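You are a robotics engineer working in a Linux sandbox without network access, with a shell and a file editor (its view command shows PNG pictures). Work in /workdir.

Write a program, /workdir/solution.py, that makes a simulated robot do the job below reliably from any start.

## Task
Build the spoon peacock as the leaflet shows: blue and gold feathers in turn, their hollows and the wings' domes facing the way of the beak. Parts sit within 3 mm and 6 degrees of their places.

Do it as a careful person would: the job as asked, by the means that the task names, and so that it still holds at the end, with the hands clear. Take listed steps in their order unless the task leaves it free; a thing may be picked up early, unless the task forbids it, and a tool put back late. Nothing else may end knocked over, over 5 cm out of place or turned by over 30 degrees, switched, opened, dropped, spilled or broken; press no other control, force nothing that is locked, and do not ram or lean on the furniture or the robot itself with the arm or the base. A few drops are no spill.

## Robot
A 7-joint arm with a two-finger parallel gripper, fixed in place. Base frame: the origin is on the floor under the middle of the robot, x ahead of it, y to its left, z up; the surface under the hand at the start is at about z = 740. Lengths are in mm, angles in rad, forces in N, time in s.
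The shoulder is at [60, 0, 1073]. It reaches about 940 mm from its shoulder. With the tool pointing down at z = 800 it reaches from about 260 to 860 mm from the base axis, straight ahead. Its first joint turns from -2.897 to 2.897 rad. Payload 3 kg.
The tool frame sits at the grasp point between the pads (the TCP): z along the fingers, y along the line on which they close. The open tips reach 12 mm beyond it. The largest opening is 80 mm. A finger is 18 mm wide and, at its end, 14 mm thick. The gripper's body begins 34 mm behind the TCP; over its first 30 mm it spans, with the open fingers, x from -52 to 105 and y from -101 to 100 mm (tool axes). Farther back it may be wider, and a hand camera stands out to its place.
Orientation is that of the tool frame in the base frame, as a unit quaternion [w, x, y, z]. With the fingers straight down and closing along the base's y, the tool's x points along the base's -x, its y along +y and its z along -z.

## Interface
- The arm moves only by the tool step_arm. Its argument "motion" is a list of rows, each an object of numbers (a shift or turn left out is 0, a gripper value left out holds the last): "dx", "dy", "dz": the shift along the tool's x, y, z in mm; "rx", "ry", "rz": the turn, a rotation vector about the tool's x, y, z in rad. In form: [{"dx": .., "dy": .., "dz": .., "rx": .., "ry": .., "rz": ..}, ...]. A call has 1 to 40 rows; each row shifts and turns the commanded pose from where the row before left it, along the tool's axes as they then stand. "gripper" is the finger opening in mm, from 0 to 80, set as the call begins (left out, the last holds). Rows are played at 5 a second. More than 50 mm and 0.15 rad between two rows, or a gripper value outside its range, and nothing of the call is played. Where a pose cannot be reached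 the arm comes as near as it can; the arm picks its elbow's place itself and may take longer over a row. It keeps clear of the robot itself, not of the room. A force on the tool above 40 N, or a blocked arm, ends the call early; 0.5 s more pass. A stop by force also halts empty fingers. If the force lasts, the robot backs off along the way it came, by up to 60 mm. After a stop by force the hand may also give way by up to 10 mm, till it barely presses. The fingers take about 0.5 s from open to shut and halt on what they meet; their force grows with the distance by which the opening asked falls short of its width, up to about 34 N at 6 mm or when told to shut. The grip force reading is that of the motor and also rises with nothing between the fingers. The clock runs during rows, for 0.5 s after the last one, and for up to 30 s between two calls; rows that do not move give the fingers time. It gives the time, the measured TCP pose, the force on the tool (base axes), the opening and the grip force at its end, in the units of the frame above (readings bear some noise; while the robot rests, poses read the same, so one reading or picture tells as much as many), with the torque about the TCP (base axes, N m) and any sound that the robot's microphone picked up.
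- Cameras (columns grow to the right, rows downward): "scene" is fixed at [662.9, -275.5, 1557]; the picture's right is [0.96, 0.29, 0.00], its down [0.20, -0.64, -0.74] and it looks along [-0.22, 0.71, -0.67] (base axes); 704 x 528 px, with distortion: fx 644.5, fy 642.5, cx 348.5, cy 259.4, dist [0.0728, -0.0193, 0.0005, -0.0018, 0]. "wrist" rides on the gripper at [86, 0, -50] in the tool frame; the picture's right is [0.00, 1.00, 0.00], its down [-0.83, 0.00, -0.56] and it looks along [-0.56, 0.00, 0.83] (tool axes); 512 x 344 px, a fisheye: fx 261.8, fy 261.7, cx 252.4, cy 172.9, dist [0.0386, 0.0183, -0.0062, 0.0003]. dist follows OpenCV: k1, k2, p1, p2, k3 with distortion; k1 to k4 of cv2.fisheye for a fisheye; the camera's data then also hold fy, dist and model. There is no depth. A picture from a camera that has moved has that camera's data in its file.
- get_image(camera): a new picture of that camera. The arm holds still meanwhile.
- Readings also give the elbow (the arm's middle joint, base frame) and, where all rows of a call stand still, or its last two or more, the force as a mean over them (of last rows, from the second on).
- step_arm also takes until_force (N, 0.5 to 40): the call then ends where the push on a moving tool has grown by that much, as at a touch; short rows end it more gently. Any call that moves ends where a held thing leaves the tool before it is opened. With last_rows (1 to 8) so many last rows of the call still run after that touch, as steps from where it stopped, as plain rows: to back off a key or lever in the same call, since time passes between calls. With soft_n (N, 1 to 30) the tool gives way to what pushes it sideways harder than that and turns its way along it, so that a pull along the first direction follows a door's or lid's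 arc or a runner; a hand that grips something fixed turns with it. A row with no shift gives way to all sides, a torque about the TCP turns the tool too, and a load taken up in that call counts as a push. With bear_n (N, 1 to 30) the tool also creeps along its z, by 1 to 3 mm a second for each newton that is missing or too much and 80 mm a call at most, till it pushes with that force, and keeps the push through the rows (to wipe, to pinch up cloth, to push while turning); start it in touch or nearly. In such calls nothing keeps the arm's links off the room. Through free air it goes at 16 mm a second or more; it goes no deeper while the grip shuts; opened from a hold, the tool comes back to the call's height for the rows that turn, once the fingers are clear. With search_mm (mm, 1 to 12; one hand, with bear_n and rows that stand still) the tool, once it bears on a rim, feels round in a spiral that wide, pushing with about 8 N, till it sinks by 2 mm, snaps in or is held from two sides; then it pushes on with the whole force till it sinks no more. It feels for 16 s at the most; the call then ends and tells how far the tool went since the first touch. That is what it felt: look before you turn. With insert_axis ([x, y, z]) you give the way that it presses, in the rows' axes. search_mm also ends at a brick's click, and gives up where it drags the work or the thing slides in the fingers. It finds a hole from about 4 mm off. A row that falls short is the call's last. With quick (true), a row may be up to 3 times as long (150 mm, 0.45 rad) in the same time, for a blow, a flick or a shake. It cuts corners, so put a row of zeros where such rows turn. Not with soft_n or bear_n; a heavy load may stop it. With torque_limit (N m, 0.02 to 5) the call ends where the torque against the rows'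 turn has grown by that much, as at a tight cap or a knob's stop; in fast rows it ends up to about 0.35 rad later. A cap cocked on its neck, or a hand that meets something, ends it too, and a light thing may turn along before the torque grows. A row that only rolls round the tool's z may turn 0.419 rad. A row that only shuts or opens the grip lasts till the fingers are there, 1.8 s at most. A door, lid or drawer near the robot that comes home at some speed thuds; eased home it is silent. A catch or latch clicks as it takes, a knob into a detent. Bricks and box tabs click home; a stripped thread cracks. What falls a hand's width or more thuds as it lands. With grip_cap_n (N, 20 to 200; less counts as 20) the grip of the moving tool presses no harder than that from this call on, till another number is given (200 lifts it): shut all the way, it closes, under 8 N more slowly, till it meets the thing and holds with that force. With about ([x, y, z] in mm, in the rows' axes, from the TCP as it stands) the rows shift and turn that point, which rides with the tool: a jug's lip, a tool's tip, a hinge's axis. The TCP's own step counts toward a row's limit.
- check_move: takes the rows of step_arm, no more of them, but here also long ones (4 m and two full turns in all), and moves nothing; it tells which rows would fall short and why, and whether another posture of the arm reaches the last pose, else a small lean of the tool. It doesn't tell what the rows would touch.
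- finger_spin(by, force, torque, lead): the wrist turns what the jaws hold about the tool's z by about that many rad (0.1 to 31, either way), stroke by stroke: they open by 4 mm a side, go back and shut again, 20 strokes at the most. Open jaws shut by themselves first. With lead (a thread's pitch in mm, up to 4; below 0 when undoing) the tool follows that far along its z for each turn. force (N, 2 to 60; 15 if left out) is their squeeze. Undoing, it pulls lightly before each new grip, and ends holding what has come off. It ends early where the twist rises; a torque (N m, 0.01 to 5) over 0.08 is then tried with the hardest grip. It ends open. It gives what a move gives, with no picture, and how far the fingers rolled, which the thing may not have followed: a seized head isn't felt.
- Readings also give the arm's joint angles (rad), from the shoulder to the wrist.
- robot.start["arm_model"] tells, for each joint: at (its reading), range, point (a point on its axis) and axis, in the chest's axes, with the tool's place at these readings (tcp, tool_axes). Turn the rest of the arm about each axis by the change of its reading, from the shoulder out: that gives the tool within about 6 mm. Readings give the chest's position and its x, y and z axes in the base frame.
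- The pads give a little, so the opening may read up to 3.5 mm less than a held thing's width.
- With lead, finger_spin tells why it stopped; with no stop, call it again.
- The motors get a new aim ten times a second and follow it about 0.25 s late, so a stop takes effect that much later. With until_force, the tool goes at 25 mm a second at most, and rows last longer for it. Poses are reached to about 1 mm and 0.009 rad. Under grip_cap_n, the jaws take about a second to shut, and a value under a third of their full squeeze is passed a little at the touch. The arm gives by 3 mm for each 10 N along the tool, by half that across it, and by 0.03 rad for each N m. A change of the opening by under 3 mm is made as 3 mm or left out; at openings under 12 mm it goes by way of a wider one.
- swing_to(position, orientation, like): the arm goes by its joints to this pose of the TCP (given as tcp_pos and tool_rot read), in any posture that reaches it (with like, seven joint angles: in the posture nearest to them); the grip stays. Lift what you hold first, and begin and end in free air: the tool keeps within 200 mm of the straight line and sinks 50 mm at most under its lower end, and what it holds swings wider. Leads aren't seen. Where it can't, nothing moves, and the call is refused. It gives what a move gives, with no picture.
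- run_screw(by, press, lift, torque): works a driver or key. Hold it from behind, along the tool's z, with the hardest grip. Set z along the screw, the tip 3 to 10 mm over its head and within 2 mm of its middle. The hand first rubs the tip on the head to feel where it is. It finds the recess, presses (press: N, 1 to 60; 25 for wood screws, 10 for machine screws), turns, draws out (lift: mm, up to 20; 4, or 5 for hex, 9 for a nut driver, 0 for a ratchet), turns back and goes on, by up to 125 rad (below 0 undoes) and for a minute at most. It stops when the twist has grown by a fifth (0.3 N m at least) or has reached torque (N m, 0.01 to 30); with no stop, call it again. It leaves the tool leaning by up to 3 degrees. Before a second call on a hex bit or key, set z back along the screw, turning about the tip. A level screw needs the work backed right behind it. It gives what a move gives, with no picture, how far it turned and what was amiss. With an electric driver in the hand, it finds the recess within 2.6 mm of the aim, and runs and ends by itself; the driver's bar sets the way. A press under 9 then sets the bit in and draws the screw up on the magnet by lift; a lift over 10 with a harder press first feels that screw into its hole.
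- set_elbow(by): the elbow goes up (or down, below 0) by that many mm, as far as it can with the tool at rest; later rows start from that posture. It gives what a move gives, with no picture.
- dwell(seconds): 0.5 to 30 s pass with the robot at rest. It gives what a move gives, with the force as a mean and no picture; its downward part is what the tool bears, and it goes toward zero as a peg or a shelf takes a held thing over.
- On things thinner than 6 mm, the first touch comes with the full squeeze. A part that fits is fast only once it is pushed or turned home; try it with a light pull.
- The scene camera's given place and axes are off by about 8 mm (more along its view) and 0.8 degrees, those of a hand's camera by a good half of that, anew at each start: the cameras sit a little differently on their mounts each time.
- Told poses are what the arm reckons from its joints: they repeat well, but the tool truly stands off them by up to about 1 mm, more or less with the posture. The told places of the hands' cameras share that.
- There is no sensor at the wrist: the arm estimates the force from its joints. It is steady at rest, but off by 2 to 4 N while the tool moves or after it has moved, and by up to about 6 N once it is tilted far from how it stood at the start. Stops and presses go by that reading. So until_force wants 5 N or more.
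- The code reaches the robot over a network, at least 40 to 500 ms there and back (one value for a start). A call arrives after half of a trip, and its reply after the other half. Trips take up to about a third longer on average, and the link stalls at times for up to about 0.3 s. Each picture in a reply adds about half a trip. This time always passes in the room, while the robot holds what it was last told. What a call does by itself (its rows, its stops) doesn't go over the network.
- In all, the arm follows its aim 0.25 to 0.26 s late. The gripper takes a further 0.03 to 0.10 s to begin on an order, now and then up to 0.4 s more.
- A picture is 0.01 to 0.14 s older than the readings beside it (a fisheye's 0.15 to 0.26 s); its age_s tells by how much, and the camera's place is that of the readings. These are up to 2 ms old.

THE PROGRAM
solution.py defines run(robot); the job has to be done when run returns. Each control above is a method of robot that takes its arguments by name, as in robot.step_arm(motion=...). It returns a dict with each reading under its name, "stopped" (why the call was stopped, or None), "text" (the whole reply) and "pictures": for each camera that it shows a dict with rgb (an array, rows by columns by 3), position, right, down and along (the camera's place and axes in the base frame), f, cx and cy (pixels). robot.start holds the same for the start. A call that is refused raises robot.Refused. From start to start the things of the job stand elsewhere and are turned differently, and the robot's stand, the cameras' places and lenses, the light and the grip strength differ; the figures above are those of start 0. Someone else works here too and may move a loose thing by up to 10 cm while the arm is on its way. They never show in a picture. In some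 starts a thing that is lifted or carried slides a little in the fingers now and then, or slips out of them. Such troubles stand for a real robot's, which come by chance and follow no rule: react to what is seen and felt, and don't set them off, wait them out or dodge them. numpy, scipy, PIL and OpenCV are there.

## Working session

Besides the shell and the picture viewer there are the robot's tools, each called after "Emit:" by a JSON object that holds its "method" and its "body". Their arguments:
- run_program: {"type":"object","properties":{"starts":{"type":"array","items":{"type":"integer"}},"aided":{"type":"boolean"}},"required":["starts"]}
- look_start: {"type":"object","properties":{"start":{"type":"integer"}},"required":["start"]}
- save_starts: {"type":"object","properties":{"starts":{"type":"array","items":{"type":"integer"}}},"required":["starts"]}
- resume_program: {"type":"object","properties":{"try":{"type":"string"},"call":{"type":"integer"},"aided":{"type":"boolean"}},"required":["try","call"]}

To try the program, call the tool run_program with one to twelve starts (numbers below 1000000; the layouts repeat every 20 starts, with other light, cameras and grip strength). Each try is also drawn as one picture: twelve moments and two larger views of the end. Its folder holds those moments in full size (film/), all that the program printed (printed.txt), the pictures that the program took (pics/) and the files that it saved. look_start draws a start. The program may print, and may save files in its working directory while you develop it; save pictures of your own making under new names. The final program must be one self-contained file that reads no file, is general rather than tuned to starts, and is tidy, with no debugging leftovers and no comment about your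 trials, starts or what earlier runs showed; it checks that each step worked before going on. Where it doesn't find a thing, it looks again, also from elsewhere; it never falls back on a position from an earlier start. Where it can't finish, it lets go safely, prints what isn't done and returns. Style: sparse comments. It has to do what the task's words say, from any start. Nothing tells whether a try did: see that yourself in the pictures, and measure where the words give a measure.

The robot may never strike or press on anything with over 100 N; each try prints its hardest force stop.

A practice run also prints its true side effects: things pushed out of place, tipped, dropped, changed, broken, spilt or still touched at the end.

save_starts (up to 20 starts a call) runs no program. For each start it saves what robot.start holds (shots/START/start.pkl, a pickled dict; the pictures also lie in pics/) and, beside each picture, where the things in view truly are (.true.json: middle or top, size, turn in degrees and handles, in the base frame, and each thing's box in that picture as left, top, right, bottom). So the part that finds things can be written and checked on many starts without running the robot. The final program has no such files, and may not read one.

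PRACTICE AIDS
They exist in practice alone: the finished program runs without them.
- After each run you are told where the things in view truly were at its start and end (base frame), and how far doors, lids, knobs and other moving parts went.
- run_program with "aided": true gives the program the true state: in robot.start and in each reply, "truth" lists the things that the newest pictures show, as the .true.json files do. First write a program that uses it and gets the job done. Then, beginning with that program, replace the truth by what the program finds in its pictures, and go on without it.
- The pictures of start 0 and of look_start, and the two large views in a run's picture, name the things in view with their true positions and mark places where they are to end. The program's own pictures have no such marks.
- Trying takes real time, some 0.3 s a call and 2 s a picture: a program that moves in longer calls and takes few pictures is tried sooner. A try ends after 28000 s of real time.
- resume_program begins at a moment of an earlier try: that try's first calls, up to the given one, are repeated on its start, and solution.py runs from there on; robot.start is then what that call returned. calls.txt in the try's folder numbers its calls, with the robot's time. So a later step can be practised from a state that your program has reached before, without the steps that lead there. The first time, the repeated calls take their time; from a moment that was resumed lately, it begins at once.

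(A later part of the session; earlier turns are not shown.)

```bash
cd /workdir && ls -la . src dev && wc -l src/*.py
```

```text
.:
total 128
drwxr-xr-x  9 agent agent  4096 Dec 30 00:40 .
drwxr-xr-x 22 root  root   4096 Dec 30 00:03 ..
-rw-r--r--  1 agent agent   290 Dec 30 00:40 build.py
drwxr-xr-x  3 agent agent  4096 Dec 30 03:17 dev
drwxr-xr-x  2 agent agent  4096 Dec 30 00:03 pics
drwxr-xr-x 69 agent agent  4096 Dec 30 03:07 runs
drwxr-xr-x 22 agent agent  4096 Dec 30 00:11 shots
-rw-r--r--  1 agent agent 80418 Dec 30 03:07 solution.py
drwxr-xr-x  2 agent agent  4096 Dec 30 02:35 src
drwxr-xr-x  3 agent agent  4096 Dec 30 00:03 start0
drwxr-xr-x  2 agent agent  4096 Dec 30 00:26 v

dev:
total 592
drwxr-xr-x 3 agent agent   4096 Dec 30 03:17 .
drwxr-xr-x 9 agent agent   4096 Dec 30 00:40 ..
drwxr-xr-x 2 agent agent   4096 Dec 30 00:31 __pycache__
-rw-r--r-- 1 agent agent    891 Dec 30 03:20 a.txt
-rw-r--r-- 1 agent agent    809 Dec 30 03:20 b.txt
-rw-r--r-- 1 agent agent   2624 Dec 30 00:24 ba11.py
-rw-r--r-- 1 agent agent   2531 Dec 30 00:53 ba11b.py
-rw-r--r-- 1 agent agent   6217 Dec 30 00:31 base.py
-rw-r--r-- 1 agent agent    796 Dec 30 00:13 body.py
-rw-r--r-- 1 agent agent 188364 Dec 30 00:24 cal11.pkl
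-rw-r--r-- 1 agent agent    627 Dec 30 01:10 cal11b.pkl
-rw-r--r-- 1 agent agent  83651 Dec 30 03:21 core.py
-rw-r--r-- 1 agent agent   5327 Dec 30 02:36 dbg.py
-rw-r--r-- 1 agent agent    422 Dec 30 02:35 ed.py
-rw-r--r-- 1 agent agent   5151 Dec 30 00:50 exp.py
-rw-r--r-- 1 agent agent   4799 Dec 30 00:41 exp1.py
-rw-r--r-- 1 agent agent   1688 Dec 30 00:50 exp2.py
-rw-r--r-- 1 agent agent   1614 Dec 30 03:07 exp3.py
-rw-r--r-- 1 agent agent   3463 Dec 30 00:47 exphead.py
-rw-r--r-- 1 agent agent   2331 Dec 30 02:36 fake.py
-rw-r--r-- 1 agent agent   1720 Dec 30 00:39 fitneck.py
-rw-r--r-- 1 agent agent    261 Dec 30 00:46 l10.py
-rw-r--r-- 1 agent agent    867 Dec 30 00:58 lay.py
-rw-r--r-- 1 agent agent    447 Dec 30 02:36 run1.py
-rw-r--r-- 1 agent agent   2808 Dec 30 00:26 shapefit.py
-rw-r--r-- 1 agent agent    895 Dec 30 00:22 sheet.py
-rw-r--r-- 1 agent agent   2213 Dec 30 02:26 shots.py
-rw-r--r-- 1 agent agent    590 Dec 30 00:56 survey.py
-rw-r--r-- 1 agent agent    825 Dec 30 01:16 survey2.py
-rw-r--r-- 1 agent agent    711 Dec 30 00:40 t1.py
-rw-r--r-- 1 agent agent   1298 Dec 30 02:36 t10.py
-rw-r--r-- 1 agent agent    182 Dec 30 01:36 t10.sh
-rw-r--r-- 1 agent agent   1086 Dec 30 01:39 t11.py
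-rw-r--r-- 1 agent agent    405 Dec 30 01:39 t12.py
-rw-r--r-- 1 agent agent    250 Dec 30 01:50 t13.py
-rw-r--r-- 1 agent agent    525 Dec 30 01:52 t14.py
-rw-r--r-- 1 agent agent   1003 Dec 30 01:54 t15.py
-rw-r--r-- 1 agent agent    514 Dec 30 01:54 t16.py
-rw-r--r-- 1 agent agent   1529 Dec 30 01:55 t17.py
-rw-r--r-- 1 agent agent    638 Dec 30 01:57 t18.py
-rw-r--r-- 1 agent agent    479 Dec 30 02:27 t19.py
-rw-r--r-- 1 agent agent    307 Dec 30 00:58 t2.py
-rw-r--r-- 1 agent agent    589 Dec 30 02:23 t20.py
-rw-r--r-- 1 agent agent   1005 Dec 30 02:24 t21.py
-rw-r--r-- 1 agent agent   1806 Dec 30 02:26 t22.py
-rw-r--r-- 1 agent agent   1848 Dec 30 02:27 t23.py
-rw-r--r-- 1 agent agent    572 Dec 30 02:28 t24.py
-rw-r--r-- 1 agent agent    642 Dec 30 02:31 t25.py
-rw-r--r-- 1 agent agent    596 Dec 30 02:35 t26.py
-rw-r--r-- 1 agent agent   1823 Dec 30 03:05 t27.py
-rw-r--r-- 1 agent agent    960 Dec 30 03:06 t28.py
-rw-r--r-- 1 agent agent    958 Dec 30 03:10 t29.py
-rw-r--r-- 1 agent agent   1708 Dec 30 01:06 t3.py
-rw-r--r-- 1 agent agent   1049 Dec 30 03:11 t30.py
-rw-r--r-- 1 agent agent    966 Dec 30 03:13 t31.py
-rw-r--r-- 1 agent agent    760 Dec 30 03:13 t32.py
-rw-r--r-- 1 agent agent    376 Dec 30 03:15 t33.py
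-rw-r--r-- 1 agent agent    985 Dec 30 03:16 t34.py
-rw-r--r-- 1 agent agent    871 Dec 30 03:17 t35.py
-rw-r--r-- 1 agent agent    554 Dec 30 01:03 t4.py
-rw-r--r-- 1 agent agent   1967 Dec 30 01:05 t5.py
-rw-r--r-- 1 agent agent   1129 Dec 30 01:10 t6.py
-rw-r--r-- 1 agent agent   1679 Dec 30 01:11 t7.py
-rw-r--r-- 1 agent agent    792 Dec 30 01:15 t8.py
-rw-r--r-- 1 agent agent    651 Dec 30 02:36 t9.py
-rw-r--r-- 1 agent agent   5761 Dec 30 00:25 vis.py
-rw-r--r-- 1 agent agent    964 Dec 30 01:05 w0.pkl
-rw-r--r-- 1 agent agent    964 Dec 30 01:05 w3.pkl
-rw-r--r-- 1 agent agent    964 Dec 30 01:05 w31.pkl
-rw-r--r-- 1 agent agent    964 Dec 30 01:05 w36.pkl
-rw-r--r-- 1 agent agent    964 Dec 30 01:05 w39.pkl
-rw-r--r-- 1 agent agent    964 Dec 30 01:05 w9.pkl
-rw-r--r-- 1 agent agent  16473 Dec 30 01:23 worlds.pkl
-rw-r--r-- 1 agent agent    927 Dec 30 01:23 worlds.py

src:
total 100
drwxr-xr-x 2 agent agent  4096 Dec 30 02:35 .
drwxr-xr-x 9 agent agent  4096 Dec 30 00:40 ..
-rw-r--r-- 1 agent agent  2341 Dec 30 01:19 a_geometry.py
-rw-r--r-- 1 agent agent  8099 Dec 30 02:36 b_shapes.py
-rw-r--r-- 1 agent agent 16254 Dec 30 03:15 c_arm.py
-rw-r--r-- 1 agent agent 11422 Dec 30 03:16 d_eye.py
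-rw-r--r-- 1 agent agent  7240 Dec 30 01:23 e_survey.py
-rw-r--r-- 1 agent agent  6625 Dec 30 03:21 f_parts.py
-rw-r--r-- 1 agent agent  9042 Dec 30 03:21 g_job.py
-rw-r--r-- 1 agent agent 10398 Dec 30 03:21 h_plan.py
-rw-r--r-- 1 agent agent 12230 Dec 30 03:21 i_handle.py
   99 src/a_geometry.py
  161 src/b_shapes.py
  322 src/c_arm.py
  202 src/d_eye.py
  123 src/e_survey.py
  129 src/f_parts.py
  176 src/g_job.py
  177 src/h_plan.py
  253 src/i_handle.py
 1642 total
```

```bash
cd /workdir && cat src/a_geometry.py src/b_shapes.py
```

```text
"""Builds the spoon peacock.

Lengths are in mm and angles in degrees, except for joint angles and rotation vectors.
Poses are 4x4 matrices. In the frame of every part, z is up and the beak's way is -y.
"""
import itertools

import cv2
import numpy as np
from scipy.spatial import ConvexHull, cKDTree
from scipy.spatial.transform import Rotation

EYE = np.eye(4)


class Trouble(Exception):
    """A step did not work."""


class Moved(Trouble):
    """Something is not where it was last seen."""


class Slipped(Trouble):
    """What was held has left the fingers."""


# ---------------------------------------------------------------- geometry

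def unit(v):
    v = np.asarray(v, float)
    return v / np.maximum(np.linalg.norm(v, axis=-1, keepdims=True), 1e-12)


def frame(rotation=EYE[:3, :3], position=(0, 0, 0)):
    pose = np.eye(4)
    pose[:3, :3], pose[:3, 3] = rotation, position
    return pose


def shift(x=0, y=0, z=0):
    return frame(position=(x, y, z))


def turn(vector):
    return frame(Rotation.from_rotvec(vector).as_matrix())


def rx(angle):
    return turn([np.radians(angle), 0, 0])


def ry(angle):
    return turn([0, np.radians(angle), 0])


def rz(angle):
    return turn([0, 0, np.radians(angle)])


def inv(pose):
    return frame(pose[:3, :3].T, -pose[:3, :3].T @ pose[:3, 3])


def apply(pose, points):
    return np.asarray(points, float) @ pose[:3, :3].T + pose[:3, 3]


def rotvec(poses):
    return Rotation.from_matrix(poses[..., :3, :3]).as_rotvec()


def twist(x):
    """Pose from a shift and a rotation vector in degrees."""
    return shift(*x[:3]) @ turn(np.radians(x[3:]))


def untwist(pose):
    return np.r_[pose[:3, 3], np.degrees(rotvec(pose))]


def bearing(v):
    return np.degrees(np.arctan2(v[1], v[0]))


def raised(pose, height):
    return shift(z=height) @ pose


def line(a, b, step, angle):
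    """Poses from a (left out) to b, at most step and angle apart."""
    d, w = b[:3, 3] - a[:3, 3], rotvec(inv(a) @ b)
    n = int(np.ceil(max(np.linalg.norm(d) / step, np.degrees(np.linalg.norm(w)) / angle, 1)))
    return [shift(*(d * t)) @ a @ turn(w * t) for t in np.arange(1, n + 1) / n]


def hand(point, yaw, lean=0):
    """Tool pointing down at point, its camera toward yaw and its body leaning toward the camera."""
    return shift(*point) @ rz(yaw) @ ry(lean) @ rx(180)


# ---------------------------------------------------------------- shapes

def box(x, y, z):
    """Corners of a box; a single number is a half width."""
    return np.array(list(itertools.product(*[(-s, s) if np.isscalar(s) else s for s in (x, y, z)])), float)


def lathe(profile, n=20):
    angles = np.arange(n) * 2 * np.pi / n
    return np.array([(r * np.cos(a), r * np.sin(a), z) for r, z in profile for a in angles])


def egg(radii, centre, n=20):
    h = np.linspace(-np.pi / 2, np.pi / 2, n // 2 + 1)
    return lathe(zip(np.cos(h) + 1e-3, np.sin(h)), n) * radii + centre


def rod(a, b, radius, end_radius=None, n=8):
    axis = np.subtract(b, a)
    z = unit(axis)
    x = unit(np.cross(z, [0.3, 0.5, 0.8]))
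    profile = [(radius, 0), (end_radius or radius, np.linalg.norm(axis))]
    return apply(frame(np.c_[x, np.cross(z, x), z], a), lathe(profile, n))


def strap(knots, thickness):
    """Solids along (half width, y, z) knots, with an oval section."""
    knots = np.array(knots, float)
    across = np.cross(unit(np.gradient(knots * (0, 1, 1), axis=0)), (1, 0, 0))
    t = (np.arange(10)[:, None] + 0.5) * np.pi / 5
    rings = [knot * (0, 1, 1) + knot * (1, 0, 0) * np.cos(t) + thickness / 2 * way * np.sin(t)
             for knot, way in zip(knots, across)]
    return [np.vstack(pair) for pair in zip(rings, rings[1:])]


def bowl(width, length, centre, depth):
    """A spoon's bowl, with its dome at y = depth."""
    t = np.arange(28) * 2 * np.pi / 28
    outline = np.c_[width * np.sin(t) * (1 - 0.17 * np.cos(t)), 0 * t, length * np.cos(t)]
    rings = [(1, -0.85 * np.sign(depth))] + [(s, depth * (1 - s ** 2.4)) for s in (1, 0.9, 0.75, 0.55, 0.3, 0.05)]
    return np.vstack([outline * s + (0, y, centre) for s, y in rings])


class Shape:
    """A union of convex solids: its edges serve the eye, its skin the clearance checks."""

    def __init__(self, solids, edge_step=1.5, skin_step=4.0, seams=True):
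        self.corners = np.vstack(solids)
        self.faces, edges, skin = [], [], []
        for index, solid in enumerate(solids):
            hull = ConvexHull(solid)
            planes = hull.equations
            self.faces.append(planes[np.unique(planes.round(4), axis=0, return_index=True)[1]])
            for face, (triangle, neighbours) in enumerate(zip(hull.simplices, hull.neighbors)):
                skin.append(self.fill(solid[triangle], skin_step))
                for k, other in enumerate(neighbours):
                    if other > face and planes[face, :3] @ planes[other, :3] < 0.99999:
                        a, b = solid[np.delete(triangle, k)]
                        length = np.linalg.norm(b - a)
                        n = max(1, round(length / edge_step))
                        edges += [np.r_[a + (b - a) * (i + 0.5) / n, unit(b - a), planes[face, :3],
                                        planes[other, :3], length / n, index] for i in range(n)]
        edges = np.array(edges)
        for index, planes in enumerate(self.faces):
            outside = (edges[:, :3] @ planes[:, :3].T + planes[:, 3]).max(1) > (-0.02 if seams else 0.02)
            edges = edges[outside | (edges[:, 13] == index)]
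        self.points, self.tangents, self.left, self.right = np.split(edges[:, :12], 4, axis=1)
        self.lengths, self.owner = edges[:, 12], edges[:, 13]
        self.crease = (self.left * self.right).sum(1) < 0.6
        self.lengths = self.lengths * np.where(np.abs(self.points / (4.1, 1.1, 2.1)).max(1) < 1, 4, 1)  # a tang's tip counts more
        skin = np.vstack([self.corners] + skin)
        self.skin = skin[np.unique((skin / skin_step).round(), axis=0, return_index=True)[1]]
        self.middle = self.skin.mean(0)
        self.balls = [(s.mean(0), np.linalg.norm(s - s.mean(0), axis=1).max()) for s in solids]

    @staticmethod
    def fill(triangle, step):
        n = int(np.linalg.norm(triangle - np.roll(triangle, 1, 0), axis=1).max() / step) + 1
        i, j = np.triu_indices(n + 1)
        return np.c_[i, j - i, n - j] / n @ triangle

    def hides(self, points, eye, owner=None):
        hidden = np.zeros(len(points), bool)
        sight = unit(points - eye)
        for index, (planes, (centre, radius)) in enumerate(zip(self.faces, self.balls)):
            near = (sight @ (centre - eye)) ** 2 > (centre - eye) @ (centre - eye) - radius ** 2
            near = np.flatnonzero(near if owner is None else near & (owner != index))
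            if not len(near):
                continue
            a = points[near] @ planes[:, :3].T + planes[:, 3] + 0.05
            b = planes[:, :3] @ eye + planes[:, 3] + 0.05
            t = a / np.where(a == b, 1e-9, a - b)
            hidden[near] |= np.where(b < a, t, 0).max(1).clip(0) < np.where(b > a, t, 1).min(1).clip(None, 1)
        return hidden

    def outline(self, eye):
        """Indices of the edge points that show from eye."""
        sight = unit(eye - self.points)
        a, b = (self.left * sight).sum(1), (self.right * sight).sum(1)
        shown = np.flatnonzero(((a > 0) != (b > 0)) | (self.crease & (a > 0.1) & (b > 0.1)))
        return shown[~self.hides(self.points[shown], eye, self.owner[shown])]


def make_shapes():
    def tang(length):
        return np.vstack([box(2.6, 0.5, (0, 0.1)), box(4, 1, (2, length))])

    def socket(pose, length):
        return apply(pose, box(6.3, 3.45, (-length, 0)))

    fan_rim = [(54.6 * np.sin(a), y, 54.6 * np.cos(a))
               for a in np.radians(np.arange(-63, 64, 18)) for y in (-3.85, 3.85)]
    spine = np.c_[np.linspace(3.5, 3, 11), (0.2, -1.7, -2.6, -2.4, -0.3, 2.3, 3.9, 4.4, 4.2, 2.1, -2.3),
                  (20, 25, 29, 33, 39, 46, 52, 57, 62, 68, 76)]
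    pins = [lathe([(3, 28), (3, 79), (2, 80)]) + (x, -16, 0) for x in (-12, 12)]
    pegs = [lathe([(3, 20), (3, 30)], 8) + (x, 50, 0) for x in (-77, -53)]
    return {
        "leaflet": Shape([apply(rx(60), box(210, (0, 297), (-1, 0))), box(210, (0, 150), (0, 1))], 12, 14),
        "block": Shape([box(105, 100, (0, 20)), box((40, 50), (65, 75), (20, 50))] + pegs, 5, 9),
        "rack": Shape([box(100, 65, (0, 20))], 5, 9),
        "plinth": Shape([box(69.55, 54.55, (0, 27.6)), box(5, (33, 43), (28, 68))] + pins, 2.5, 6),
        "fan": Shape([np.array(fan_rim + [(0, -3.85, -4.8), (0, 3.85, -4.8)]), box(7.3, 7.3, (-28, 2.4))]),
        "feather": Shape([np.vstack([tang(20), box(2.35, 1, (90, 91))]), bowl(14, 23.8, 112, 6.1)]),
        "tube": Shape([lathe([(5.85, 0), (5.85, 34)])]),
        "body": Shape([egg((23, 34.8, 18), (0, 0, 36.2), 28), socket(shift(0, -21.9, 70), 24)]
                      + [socket(shift(28.3 * s, 12.1, 62.5) @ ry(45 * s), 24) for s in (-1, 1)]
                      + [lathe([(5.5, 0), (5.5, 25)]) + (x, 0, 0) for x in (-12, 12)]),
        "wing": Shape([tang(25), bowl(18.1, 29, 53, -8.1)]),
        "neck": Shape([tang(21), egg((8.3, 10.6, 7.4), (0, -5.5, 81.4)), socket(shift(0, -4, 102), 17),
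                       rod((0, -13, 80.4), (0, -29.4, 79.1), 3.2, 0.3)] + strap(spine, 1.9), seams=False),
        "crest": Shape([tang(28)] + [s for x, z in ((-11, 46), (0, 48), (11, 46))
                                     for s in (egg(2.5, (x, 0, z), 10), rod((x / 5, 0, 27), (x, 0, z), 1.1))], 1.0, 3),
    }


class Thing:
    """A shape whose pose is kept relative to what carries it."""

    def __init__(self, name, shape, parent=None, local=EYE):
        self.name, self.shape, self.parent, self.local = name, shape, parent, local

    @property
    def pose(self):
        return self.local if self.parent is None else self.parent.pose @ self.local

    @pose.setter
    def pose(self, pose):
        self.local = pose if self.parent is None else inv(self.parent.pose) @ pose

    def rest_on(self, parent):
        pose, self.parent = self.pose, parent
        self.pose = pose

    def stack(self):
        """This thing and those that bear it, from the lowest up."""
        return (self.parent.stack() if isinstance(self.parent, Thing) else []) + [self]

    def rides(self, other):
        return any(other in (thing, thing.parent) for thing in self.stack())
```

```bash
cd /workdir && cat src/c_arm.py
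```

```text
# ---------------------------------------------------------------- arm

BOARDS = ("block", "rack", "plinth")


def hand_boxes(opening):
    """Lower and upper corners of boxes round the hand, in the tool frame."""
    h = opening / 2
    boxes = [((-20, -103, -64), (20, 103, -34)), ((-31, -104, -122), (31, 104, -64)),
             ((-53, -18, -81), (-20, 18, -41)), ((75, -16, -84), (114, 16, -41)), ((20, -8, -104), (90, 8, -62)),
             ((-47, -92, -160), (47, 47, -105))]
    for near, far, low, high in ((h, h + 14.5, -8, 12), (h + 4, h + 20, -15, -8), (h + 10, h + 27, -34, -15)):
        boxes += [((-9.5, near, low), (9.5, far, high)), ((-9.5, -far, low), (9.5, -near, high))]
    return np.array(boxes, float)


class Chain:
    """Kinematics of the arm, for many postures at once."""

    def __init__(self, start):
        model, chest = start["arm_model"], np.array(start["chest position"])
        self.zero = np.array(model["at"])
        self.low, self.high = np.array(model["range"]).T
        self.points, self.axes = np.array(model["point"]) + chest, unit(model["axis"])
        axes = Rotation.from_matrix(np.array(model["tool_axes"]).T).as_matrix()
        self.tool = frame(axes, np.array(model["tcp"]) + chest)

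    def forward(self, q):
        pose = np.tile(EYE, (len(q), 1, 1))
        axes, points = [], []
        for angle, axis, point in zip((q - self.zero).T, self.axes, self.points):
            axes.append(pose[:, :3, :3] @ axis)
            points.append(pose[:, :3, :3] @ point + pose[:, :3, 3])
            cross = np.cross(np.eye(3), axis)
            step = np.tile(EYE, (len(q), 1, 1))
            step[:, :3, :3] += np.sin(angle)[:, None, None] * cross + (1 - np.cos(angle))[:, None, None] * cross @ cross
            step[:, :3, 3] = point - step[:, :3, :3] @ point
            pose = pose @ step
        return pose @ self.tool, np.stack(axes, 1), np.stack(points, 1)

    def balls(self, q):
        """Centres and radii of balls round the forearm and the wrist."""
        pose, axes, points = self.forward(q)
        centres = [points[:, 5] + side * axes[:, 5] - back * axes[:, 4]
                   for side, back in ((0, 0), (80, 0), (95, 80), (65, 160), (0, 220), (0, 300))]
        centres += [pose[:, :3, 3] - back * pose[:, :3, 2] for back in (185, 235)]
        return np.dstack([np.stack(centres, 1), np.tile((62, 60, 48, 55, 68, 70, 62, 60), (len(q), 1))])

    def step(self, q, goals, wish):
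        """The least step of the joints toward the goals, and how far off these were."""
        pose, axes, points = self.forward(q)
        error = np.c_[(goals - pose)[:, :3, 3] / 300, rotvec(goals[:, :3, :3] @ pose[:, :3, :3].transpose(0, 2, 1))]
        jac = np.concatenate([np.cross(axes, pose[:, None, :3, 3] - points) / 300, axes], 2)
        inverse = jac @ np.linalg.inv(jac.transpose(0, 2, 1) @ jac + 1e-3 * np.eye(6))
        step = wish + (inverse @ (error[..., None] - jac.transpose(0, 2, 1) @ wish[..., None]))[..., 0]
        step /= np.maximum(1, np.abs(step).max(1, keepdims=True) / 0.4)
        return np.clip(q + step, self.low, self.high), np.linalg.norm(error, axis=1)

    def strain(self, q):
        return (2 * q - self.low - self.high) / (self.high - self.low)

    def room(self, q):
        return np.minimum(np.minimum(q - self.low, self.high - q).min(1), q[:, 3] - 0.5)

    def solve(self, goals, seeds):
        """Elbow-up postures near the seeds, and how much room each leaves (below 0: out of reach)."""
        q = np.array(np.broadcast_to(seeds, (len(goals), 7)))
        for iteration in range(30):
            q, error = self.step(q, goals, -(self.strain(q) ** 9 + 0.5 * q * np.eye(7)[2]) * (iteration < 24))
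        return q, np.where(error < 0.004, np.minimum(self.room(q), 2 * np.hypot(q[:, 5], q[:, 4] / 8)), -1)

    def follow(self, q, poses):
        """The postures that the arm takes along closely spaced poses; None if it would fall short."""
        postures = [np.array([q])]
        for pose in poses:
            q, error = self.step(postures[-1], pose[None], -0.4 * self.strain(postures[-1]) ** 31)
            if error[0] > 0.2:
                return None
            postures.append(q)
        return np.vstack(postures[1:])

    def postures(self, goals):
        """The roomiest posture for each goal."""
        goals = np.tile(goals, (2, 1, 1))
        azimuth = np.arctan2(goals[:, 1, 3], goals[:, 0, 3] - self.points[0, 0])
        roll = (azimuth + np.pi - np.arctan2(goals[:, 1, 0], goals[:, 0, 0])) % (2 * np.pi)
        seeds = np.tile([0, 0.2, 0, 2.0, 0, 0.9, 0], (len(goals), 1))
        seeds[:, 0], seeds[:, 6] = azimuth, roll - np.repeat([0, 2 * np.pi], len(goals) // 2)
        q, room = self.solve(goals, np.clip(seeds, self.low, self.high))
        q, room = q.reshape(2, -1, 7), room.reshape(2, -1)
        best = (np.minimum(room, 0.6) - 0.2 * np.abs(q[..., 2]) * (room > 0)).argmax(0), np.arange(room.shape[1])
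        return q[best], room[best]


class Room:
    """What stands on the table."""

    def __init__(self, table):
        self.table, self.things = table, []

    def cloud(self, skip=()):
        clouds = [apply(t.pose, t.shape.skin) for t in self.things if t not in skip]
        return np.vstack(clouds + [np.zeros((1, 3))])

    def ground(self, points):
        """Height of the table or the board under each point."""
        heights = np.full(points.shape[:-1], self.table)
        for board in self.things:
            if board.name in BOARDS:
                size = board.shape.corners[:8].max(0)
                heights[(np.abs(apply(inv(board.pose), points)[..., :2]) < size[:2]).all(-1)] = self.table + size[2]
        return heights

    def settled(self, shape, pose, reach=24):
        """The pose after it has tipped and sunk until its middle lies lowest."""
        tilts = np.radians(np.mgrid[-1:1.01:0.08, -1:1.01:0.08, :1].reshape(3, -1).T * reach)
        for tilts in (tilts, tilts / 10):
            middle = apply(pose, shape.middle)
            points = (apply(pose, shape.skin) - middle) @ Rotation.from_rotvec(-tilts).as_matrix() + middle
            lifts = (self.ground(points) - points[..., 2]).max(1)
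            best = (lifts + 2 * (tilts ** 2).sum(1)).argmin()
            pose = shift(*middle + (0, 0, lifts[best])) @ turn(tilts[best]) @ shift(*-middle) @ pose
        return pose

    def clearance(self, poses, opening, cloud, balls=None, load=()):
        """Per pose, the least gap from the hand, the forearm and the load to the cloud and the table."""
        boxes = np.array([*hand_boxes(opening), *load])
        middle, half = boxes.mean(1), (boxes[:, 1] - boxes[:, 0]) / 2
        gaps = []
        for k, pose in enumerate(poses):
            gap = (apply(pose, middle)[:, 2] - half @ np.abs(pose[2, :3])).min() - self.table
            local = apply(inv(pose), cloud)
            local = local[((local > boxes.min((0, 1)) - 40) & (local < boxes.max((0, 1)) + 40)).all(1)]
            outside = np.maximum(np.abs(local[:, None] - middle) - half, 0)
            gap = min(gap, np.sqrt((outside ** 2).sum(2).min(initial=1600)))
            if balls is not None:
                centres, radii = balls[k, :, :3], balls[k, :, 3]
                near = cloud[((cloud > centres.min(0) - 110) & (cloud < centres.max(0) + 110)).all(1)]
                reach = np.linalg.norm(near[:, None] - centres, axis=2).min(0, initial=110)
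                gap = min(gap, (np.minimum(reach, centres[:, 2] - self.table) - radii).min())
            gaps.append(gap)
        return np.array(gaps)


class Router:
    """Finds a clear way for the arm: out into the open at both ends, and across by the joints."""

    def __init__(self, arm, goal):
        self.chain, self.room, self.opening = arm.chain, arm.room, arm.opening
        self.cloud, self.load = arm.room.cloud(arm.carried()), arm.load()
        (q_goal,), (spare,) = self.chain.postures([goal])
        if spare < 0.02:
            raise Trouble("a pose is out of reach")
        self.ends, self.postures = np.array([arm.aim, goal]), np.array([arm.reading["joint angles"], q_goal])
        self.gaps = self.clearance(self.ends, self.postures).clip(None, 12)
        self.spare = min(0.1, self.chain.room(self.postures).min() - 0.04)
        self.random, self.care = np.random.default_rng(int(10 * arm.reading["time"])), 1.0

    def clearance(self, poses, q):
        return self.room.clearance(poses, self.opening, self.cloud, self.chain.balls(q), self.load)

    def clear(self, poses, q):
        """Whether the gaps are wide enough: they have to grow with the distance from the ends."""
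        if q is None or self.chain.room(q).min() < self.spare:
            return False
        away = np.linalg.norm((poses[:, None] - self.ends)[:, :, :2] * (100, 100, 100, 1), axis=(2, 3))
        wanted = (self.gaps - 0.3 * np.abs(self.gaps) - 0.3 + 0.15 * away).min(1).clip(None, 25)
        wanted = np.minimum(wanted, self.care * wanted)
        return all((self.clearance(poses[k::4], q[k::4]) >= wanted[k::4]).all() for k in range(min(4, len(q))))

    def leave(self, way, q, tidy):
        """Adds a step toward the open to the way; returns the posture there."""
        last = way[-1]
        inward = -40 * unit(last[:3, 3] * (1, 1, 0))
        steps = [raised(last, 40), shift(*inward) @ raised(last, 30), last @ shift(z=-40)] * tidy
        steps += [shift(*inward / 4) @ raised(last, 15) @ twist(self.random.normal(size=6) * np.repeat([28, 7], 3))
                  for _ in range(10)]
        for step in steps:
            poses = np.array(line(last, step, 10, 3))
            postures = self.chain.follow(q, poses)
            if self.clear(poses, postures):
                way.append(step)
                return postures[-1]
        return q

    def find(self):
        """The poses of the way, closely spaced."""
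        for attempt, self.care in enumerate((1, 1, 0.6, 0.6, 0.6, 0.3, 0.3, 0.3, 0.3, 0.3)):
            ways, tips = [[end] for end in self.ends], self.postures.copy()
            for count in range(12):
                heights = [way[-1][2, 3] for way in ways]
                n = int(np.abs(tips[1] - tips[0]).max() / 0.03) + 2
                across = self.chain.forward(np.linspace(*tips, n))[0]
                across[:, 2, 3] = np.maximum(across[:, 2, 3], np.linspace(*heights, n))
                out, back = ([pose for a, b in zip(way, way[1:]) for pose in line(a, b, 10, 3)]
                             for way in (ways[0], ways[1][::-1]))
                poses = np.array([*across[1:-1], ways[1][-1], *back])
                if self.clear(poses, self.chain.follow(tips[0], poses)):
                    return out + list(poses)
                for side in (0, 1):
                    if heights[side] < min(heights) + 20 + 15 * count:
                        tips[side] = self.leave(ways[side], tips[side], count >= attempt % 4)
        raise Trouble("no clear way was found")


class Arm:
    """Moves the tool, and keeps track of the commanded pose."""

    def __init__(self, robot, room):
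        self.robot, self.room, self.chain = robot, room, Chain(robot.start)
        self.reading = robot.start
        self.aim = self.pose
        self.held, self.width = None, 0.0

    @property
    def pose(self):
        w, x, y, z = self.reading["tool_rot"]
        return frame(Rotation.from_quat([x, y, z, w]).as_matrix(), self.reading["tcp_pos"])

    @property
    def opening(self):
        return self.reading["opening"]

    @property
    def force(self):
        return np.array(self.reading["force"])

    def play(self, poses, **options):
        """Goes through the poses, a row each. Returns whether the last one was reached."""
        for first in range(0, len(poses), 40):
            rows = []
            for pose in poses[first:first + 40]:
                step = inv(self.aim) @ pose
                row = np.r_[step[:3, 3].round(1), rotvec(step).round(3)]
                rows.append(dict(zip(("dx", "dy", "dz", "rx", "ry", "rz"), row.tolist())))
                self.aim = self.aim @ shift(*row[:3]) @ turn(row[3:])
            self.reading = self.robot.step_arm(motion=rows, **options)
            short = self.reading["stopped"] or "out of reach" in self.reading["text"]
            if short:
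                self.aim = self.pose
            if self.held is not None and self.opening < max(0.7, self.width - 4):
                thing, self.held = self.held, None
                thing.rest_on(None)
                self.room.things.remove(thing)
                raise Slipped(f"the {thing.name} slipped out of the fingers")
            if short:
                return False
        return True

    def go(self, *goals, step=30, angle=6, **options):
        """Straight lines, with a rest at each goal."""
        poses, last = [], self.aim
        for goal in goals:
            poses += line(last, goal, step, angle) + [goal]
            last = goal
        return self.play(poses, **options)

    def grip(self, opening):
        self.play([self.aim] * 3, gripper=float(opening))
        return self.opening

    def seize(self, thing, width):
        if self.grip(0) < 0.7 or abs(self.opening - width + 0.5) > (1.7 if width < 10 else 3.5):
            return False
        self.held, self.width = thing, self.opening
        thing.rest_on(self)
        return True

    def release(self, opening, parent):
        self.held.rest_on(parent)
        self.held = None
        self.grip(opening)

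    def creep(self, goals, point=(0, 0, 0), tolerance=0.45):
        """Goes from goal to goal, and corrects the aim until a point on the tool is on their line."""
        lag, way = np.zeros(3), unit((goals[-1] - goals[0])[:3, 3])
        for k, goal in enumerate(goals + goals[-1:] * 4, 1):
            if not self.go(shift(*lag) @ goal, step=5, until_force=10):
                return False
            error = apply(goal, point) - apply(self.pose, point)
            if k >= len(goals) and np.linalg.norm(error - 0.6 * way * (way @ error)) < tolerance:
                break
            lag = np.clip(lag + 0.5 * error, -3, 3)
        return True

    def carried(self):
        return [t for t in self.room.things if self.held is not None and t.rides(self.held)]

    def load(self):
        """Boxes round what the hand carries, in the tool's frame."""
        chunks = [apply(inv(self.pose) @ t.pose, chunk) for t in self.carried()
                  for chunk in np.array_split(t.shape.skin[np.argsort(t.shape.skin[:, 2])], 5)]
        return [(chunk.min(0), chunk.max(0)) for chunk in chunks]

    def lift_elbow(self):
        now = np.array([self.reading["joint angles"]])
        q, spare = self.chain.solve(self.pose[None], now)
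        elbows = self.chain.forward(np.vstack([now, q]))[2][:, 3, 2]
        if spare[0] > 0.05 and elbows[1] > elbows[0] + 15:
            q = self.chain.step(np.linspace(now[0], q[0], 12), np.array([self.pose] * 12), np.zeros((12, 7)))[0]
            gaps = self.room.clearance([self.pose] * 12, self.opening, self.room.cloud(self.carried()), self.chain.balls(q))
            if gaps.min() >= min(gaps[0], 20):
                self.reading = self.robot.set_elbow(by=200)

    def travel(self, goal):
        """Takes a clear way to the goal, in long rows and with a rest at each corner."""
        step, angle = (45, 8) if self.held is None else (32, 6)
        for _ in range(3):
            way, poses = [self.aim] + Router(self, goal).find(), [self.aim]
            moves = unit(np.diff(np.array(way) * (100, 100, 100, 1), axis=0).reshape(-1, 16))
            for pose, after, bend in zip(way[1:], way[2:], (moves[1:] * moves[:-1]).sum(1) < 0.85):
                if bend or len(line(poses[-1], after, step, angle)) > 1:
                    poses += line(poses[-1], pose, step, angle) + [pose] * int(bend)
            if self.play(poses[1:] + line(poses[-1], goal, step, angle) + [goal]):
                self.lift_elbow()
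                self.aim = self.aim @ twist(untwist(inv(self.aim) @ self.pose) * np.repeat([0.5, 0.3], 3))
                return
            if self.reading["stopped"]:
                raise Moved("the arm was stopped on its way")
        raise Trouble("the arm does not get to its goal")
```

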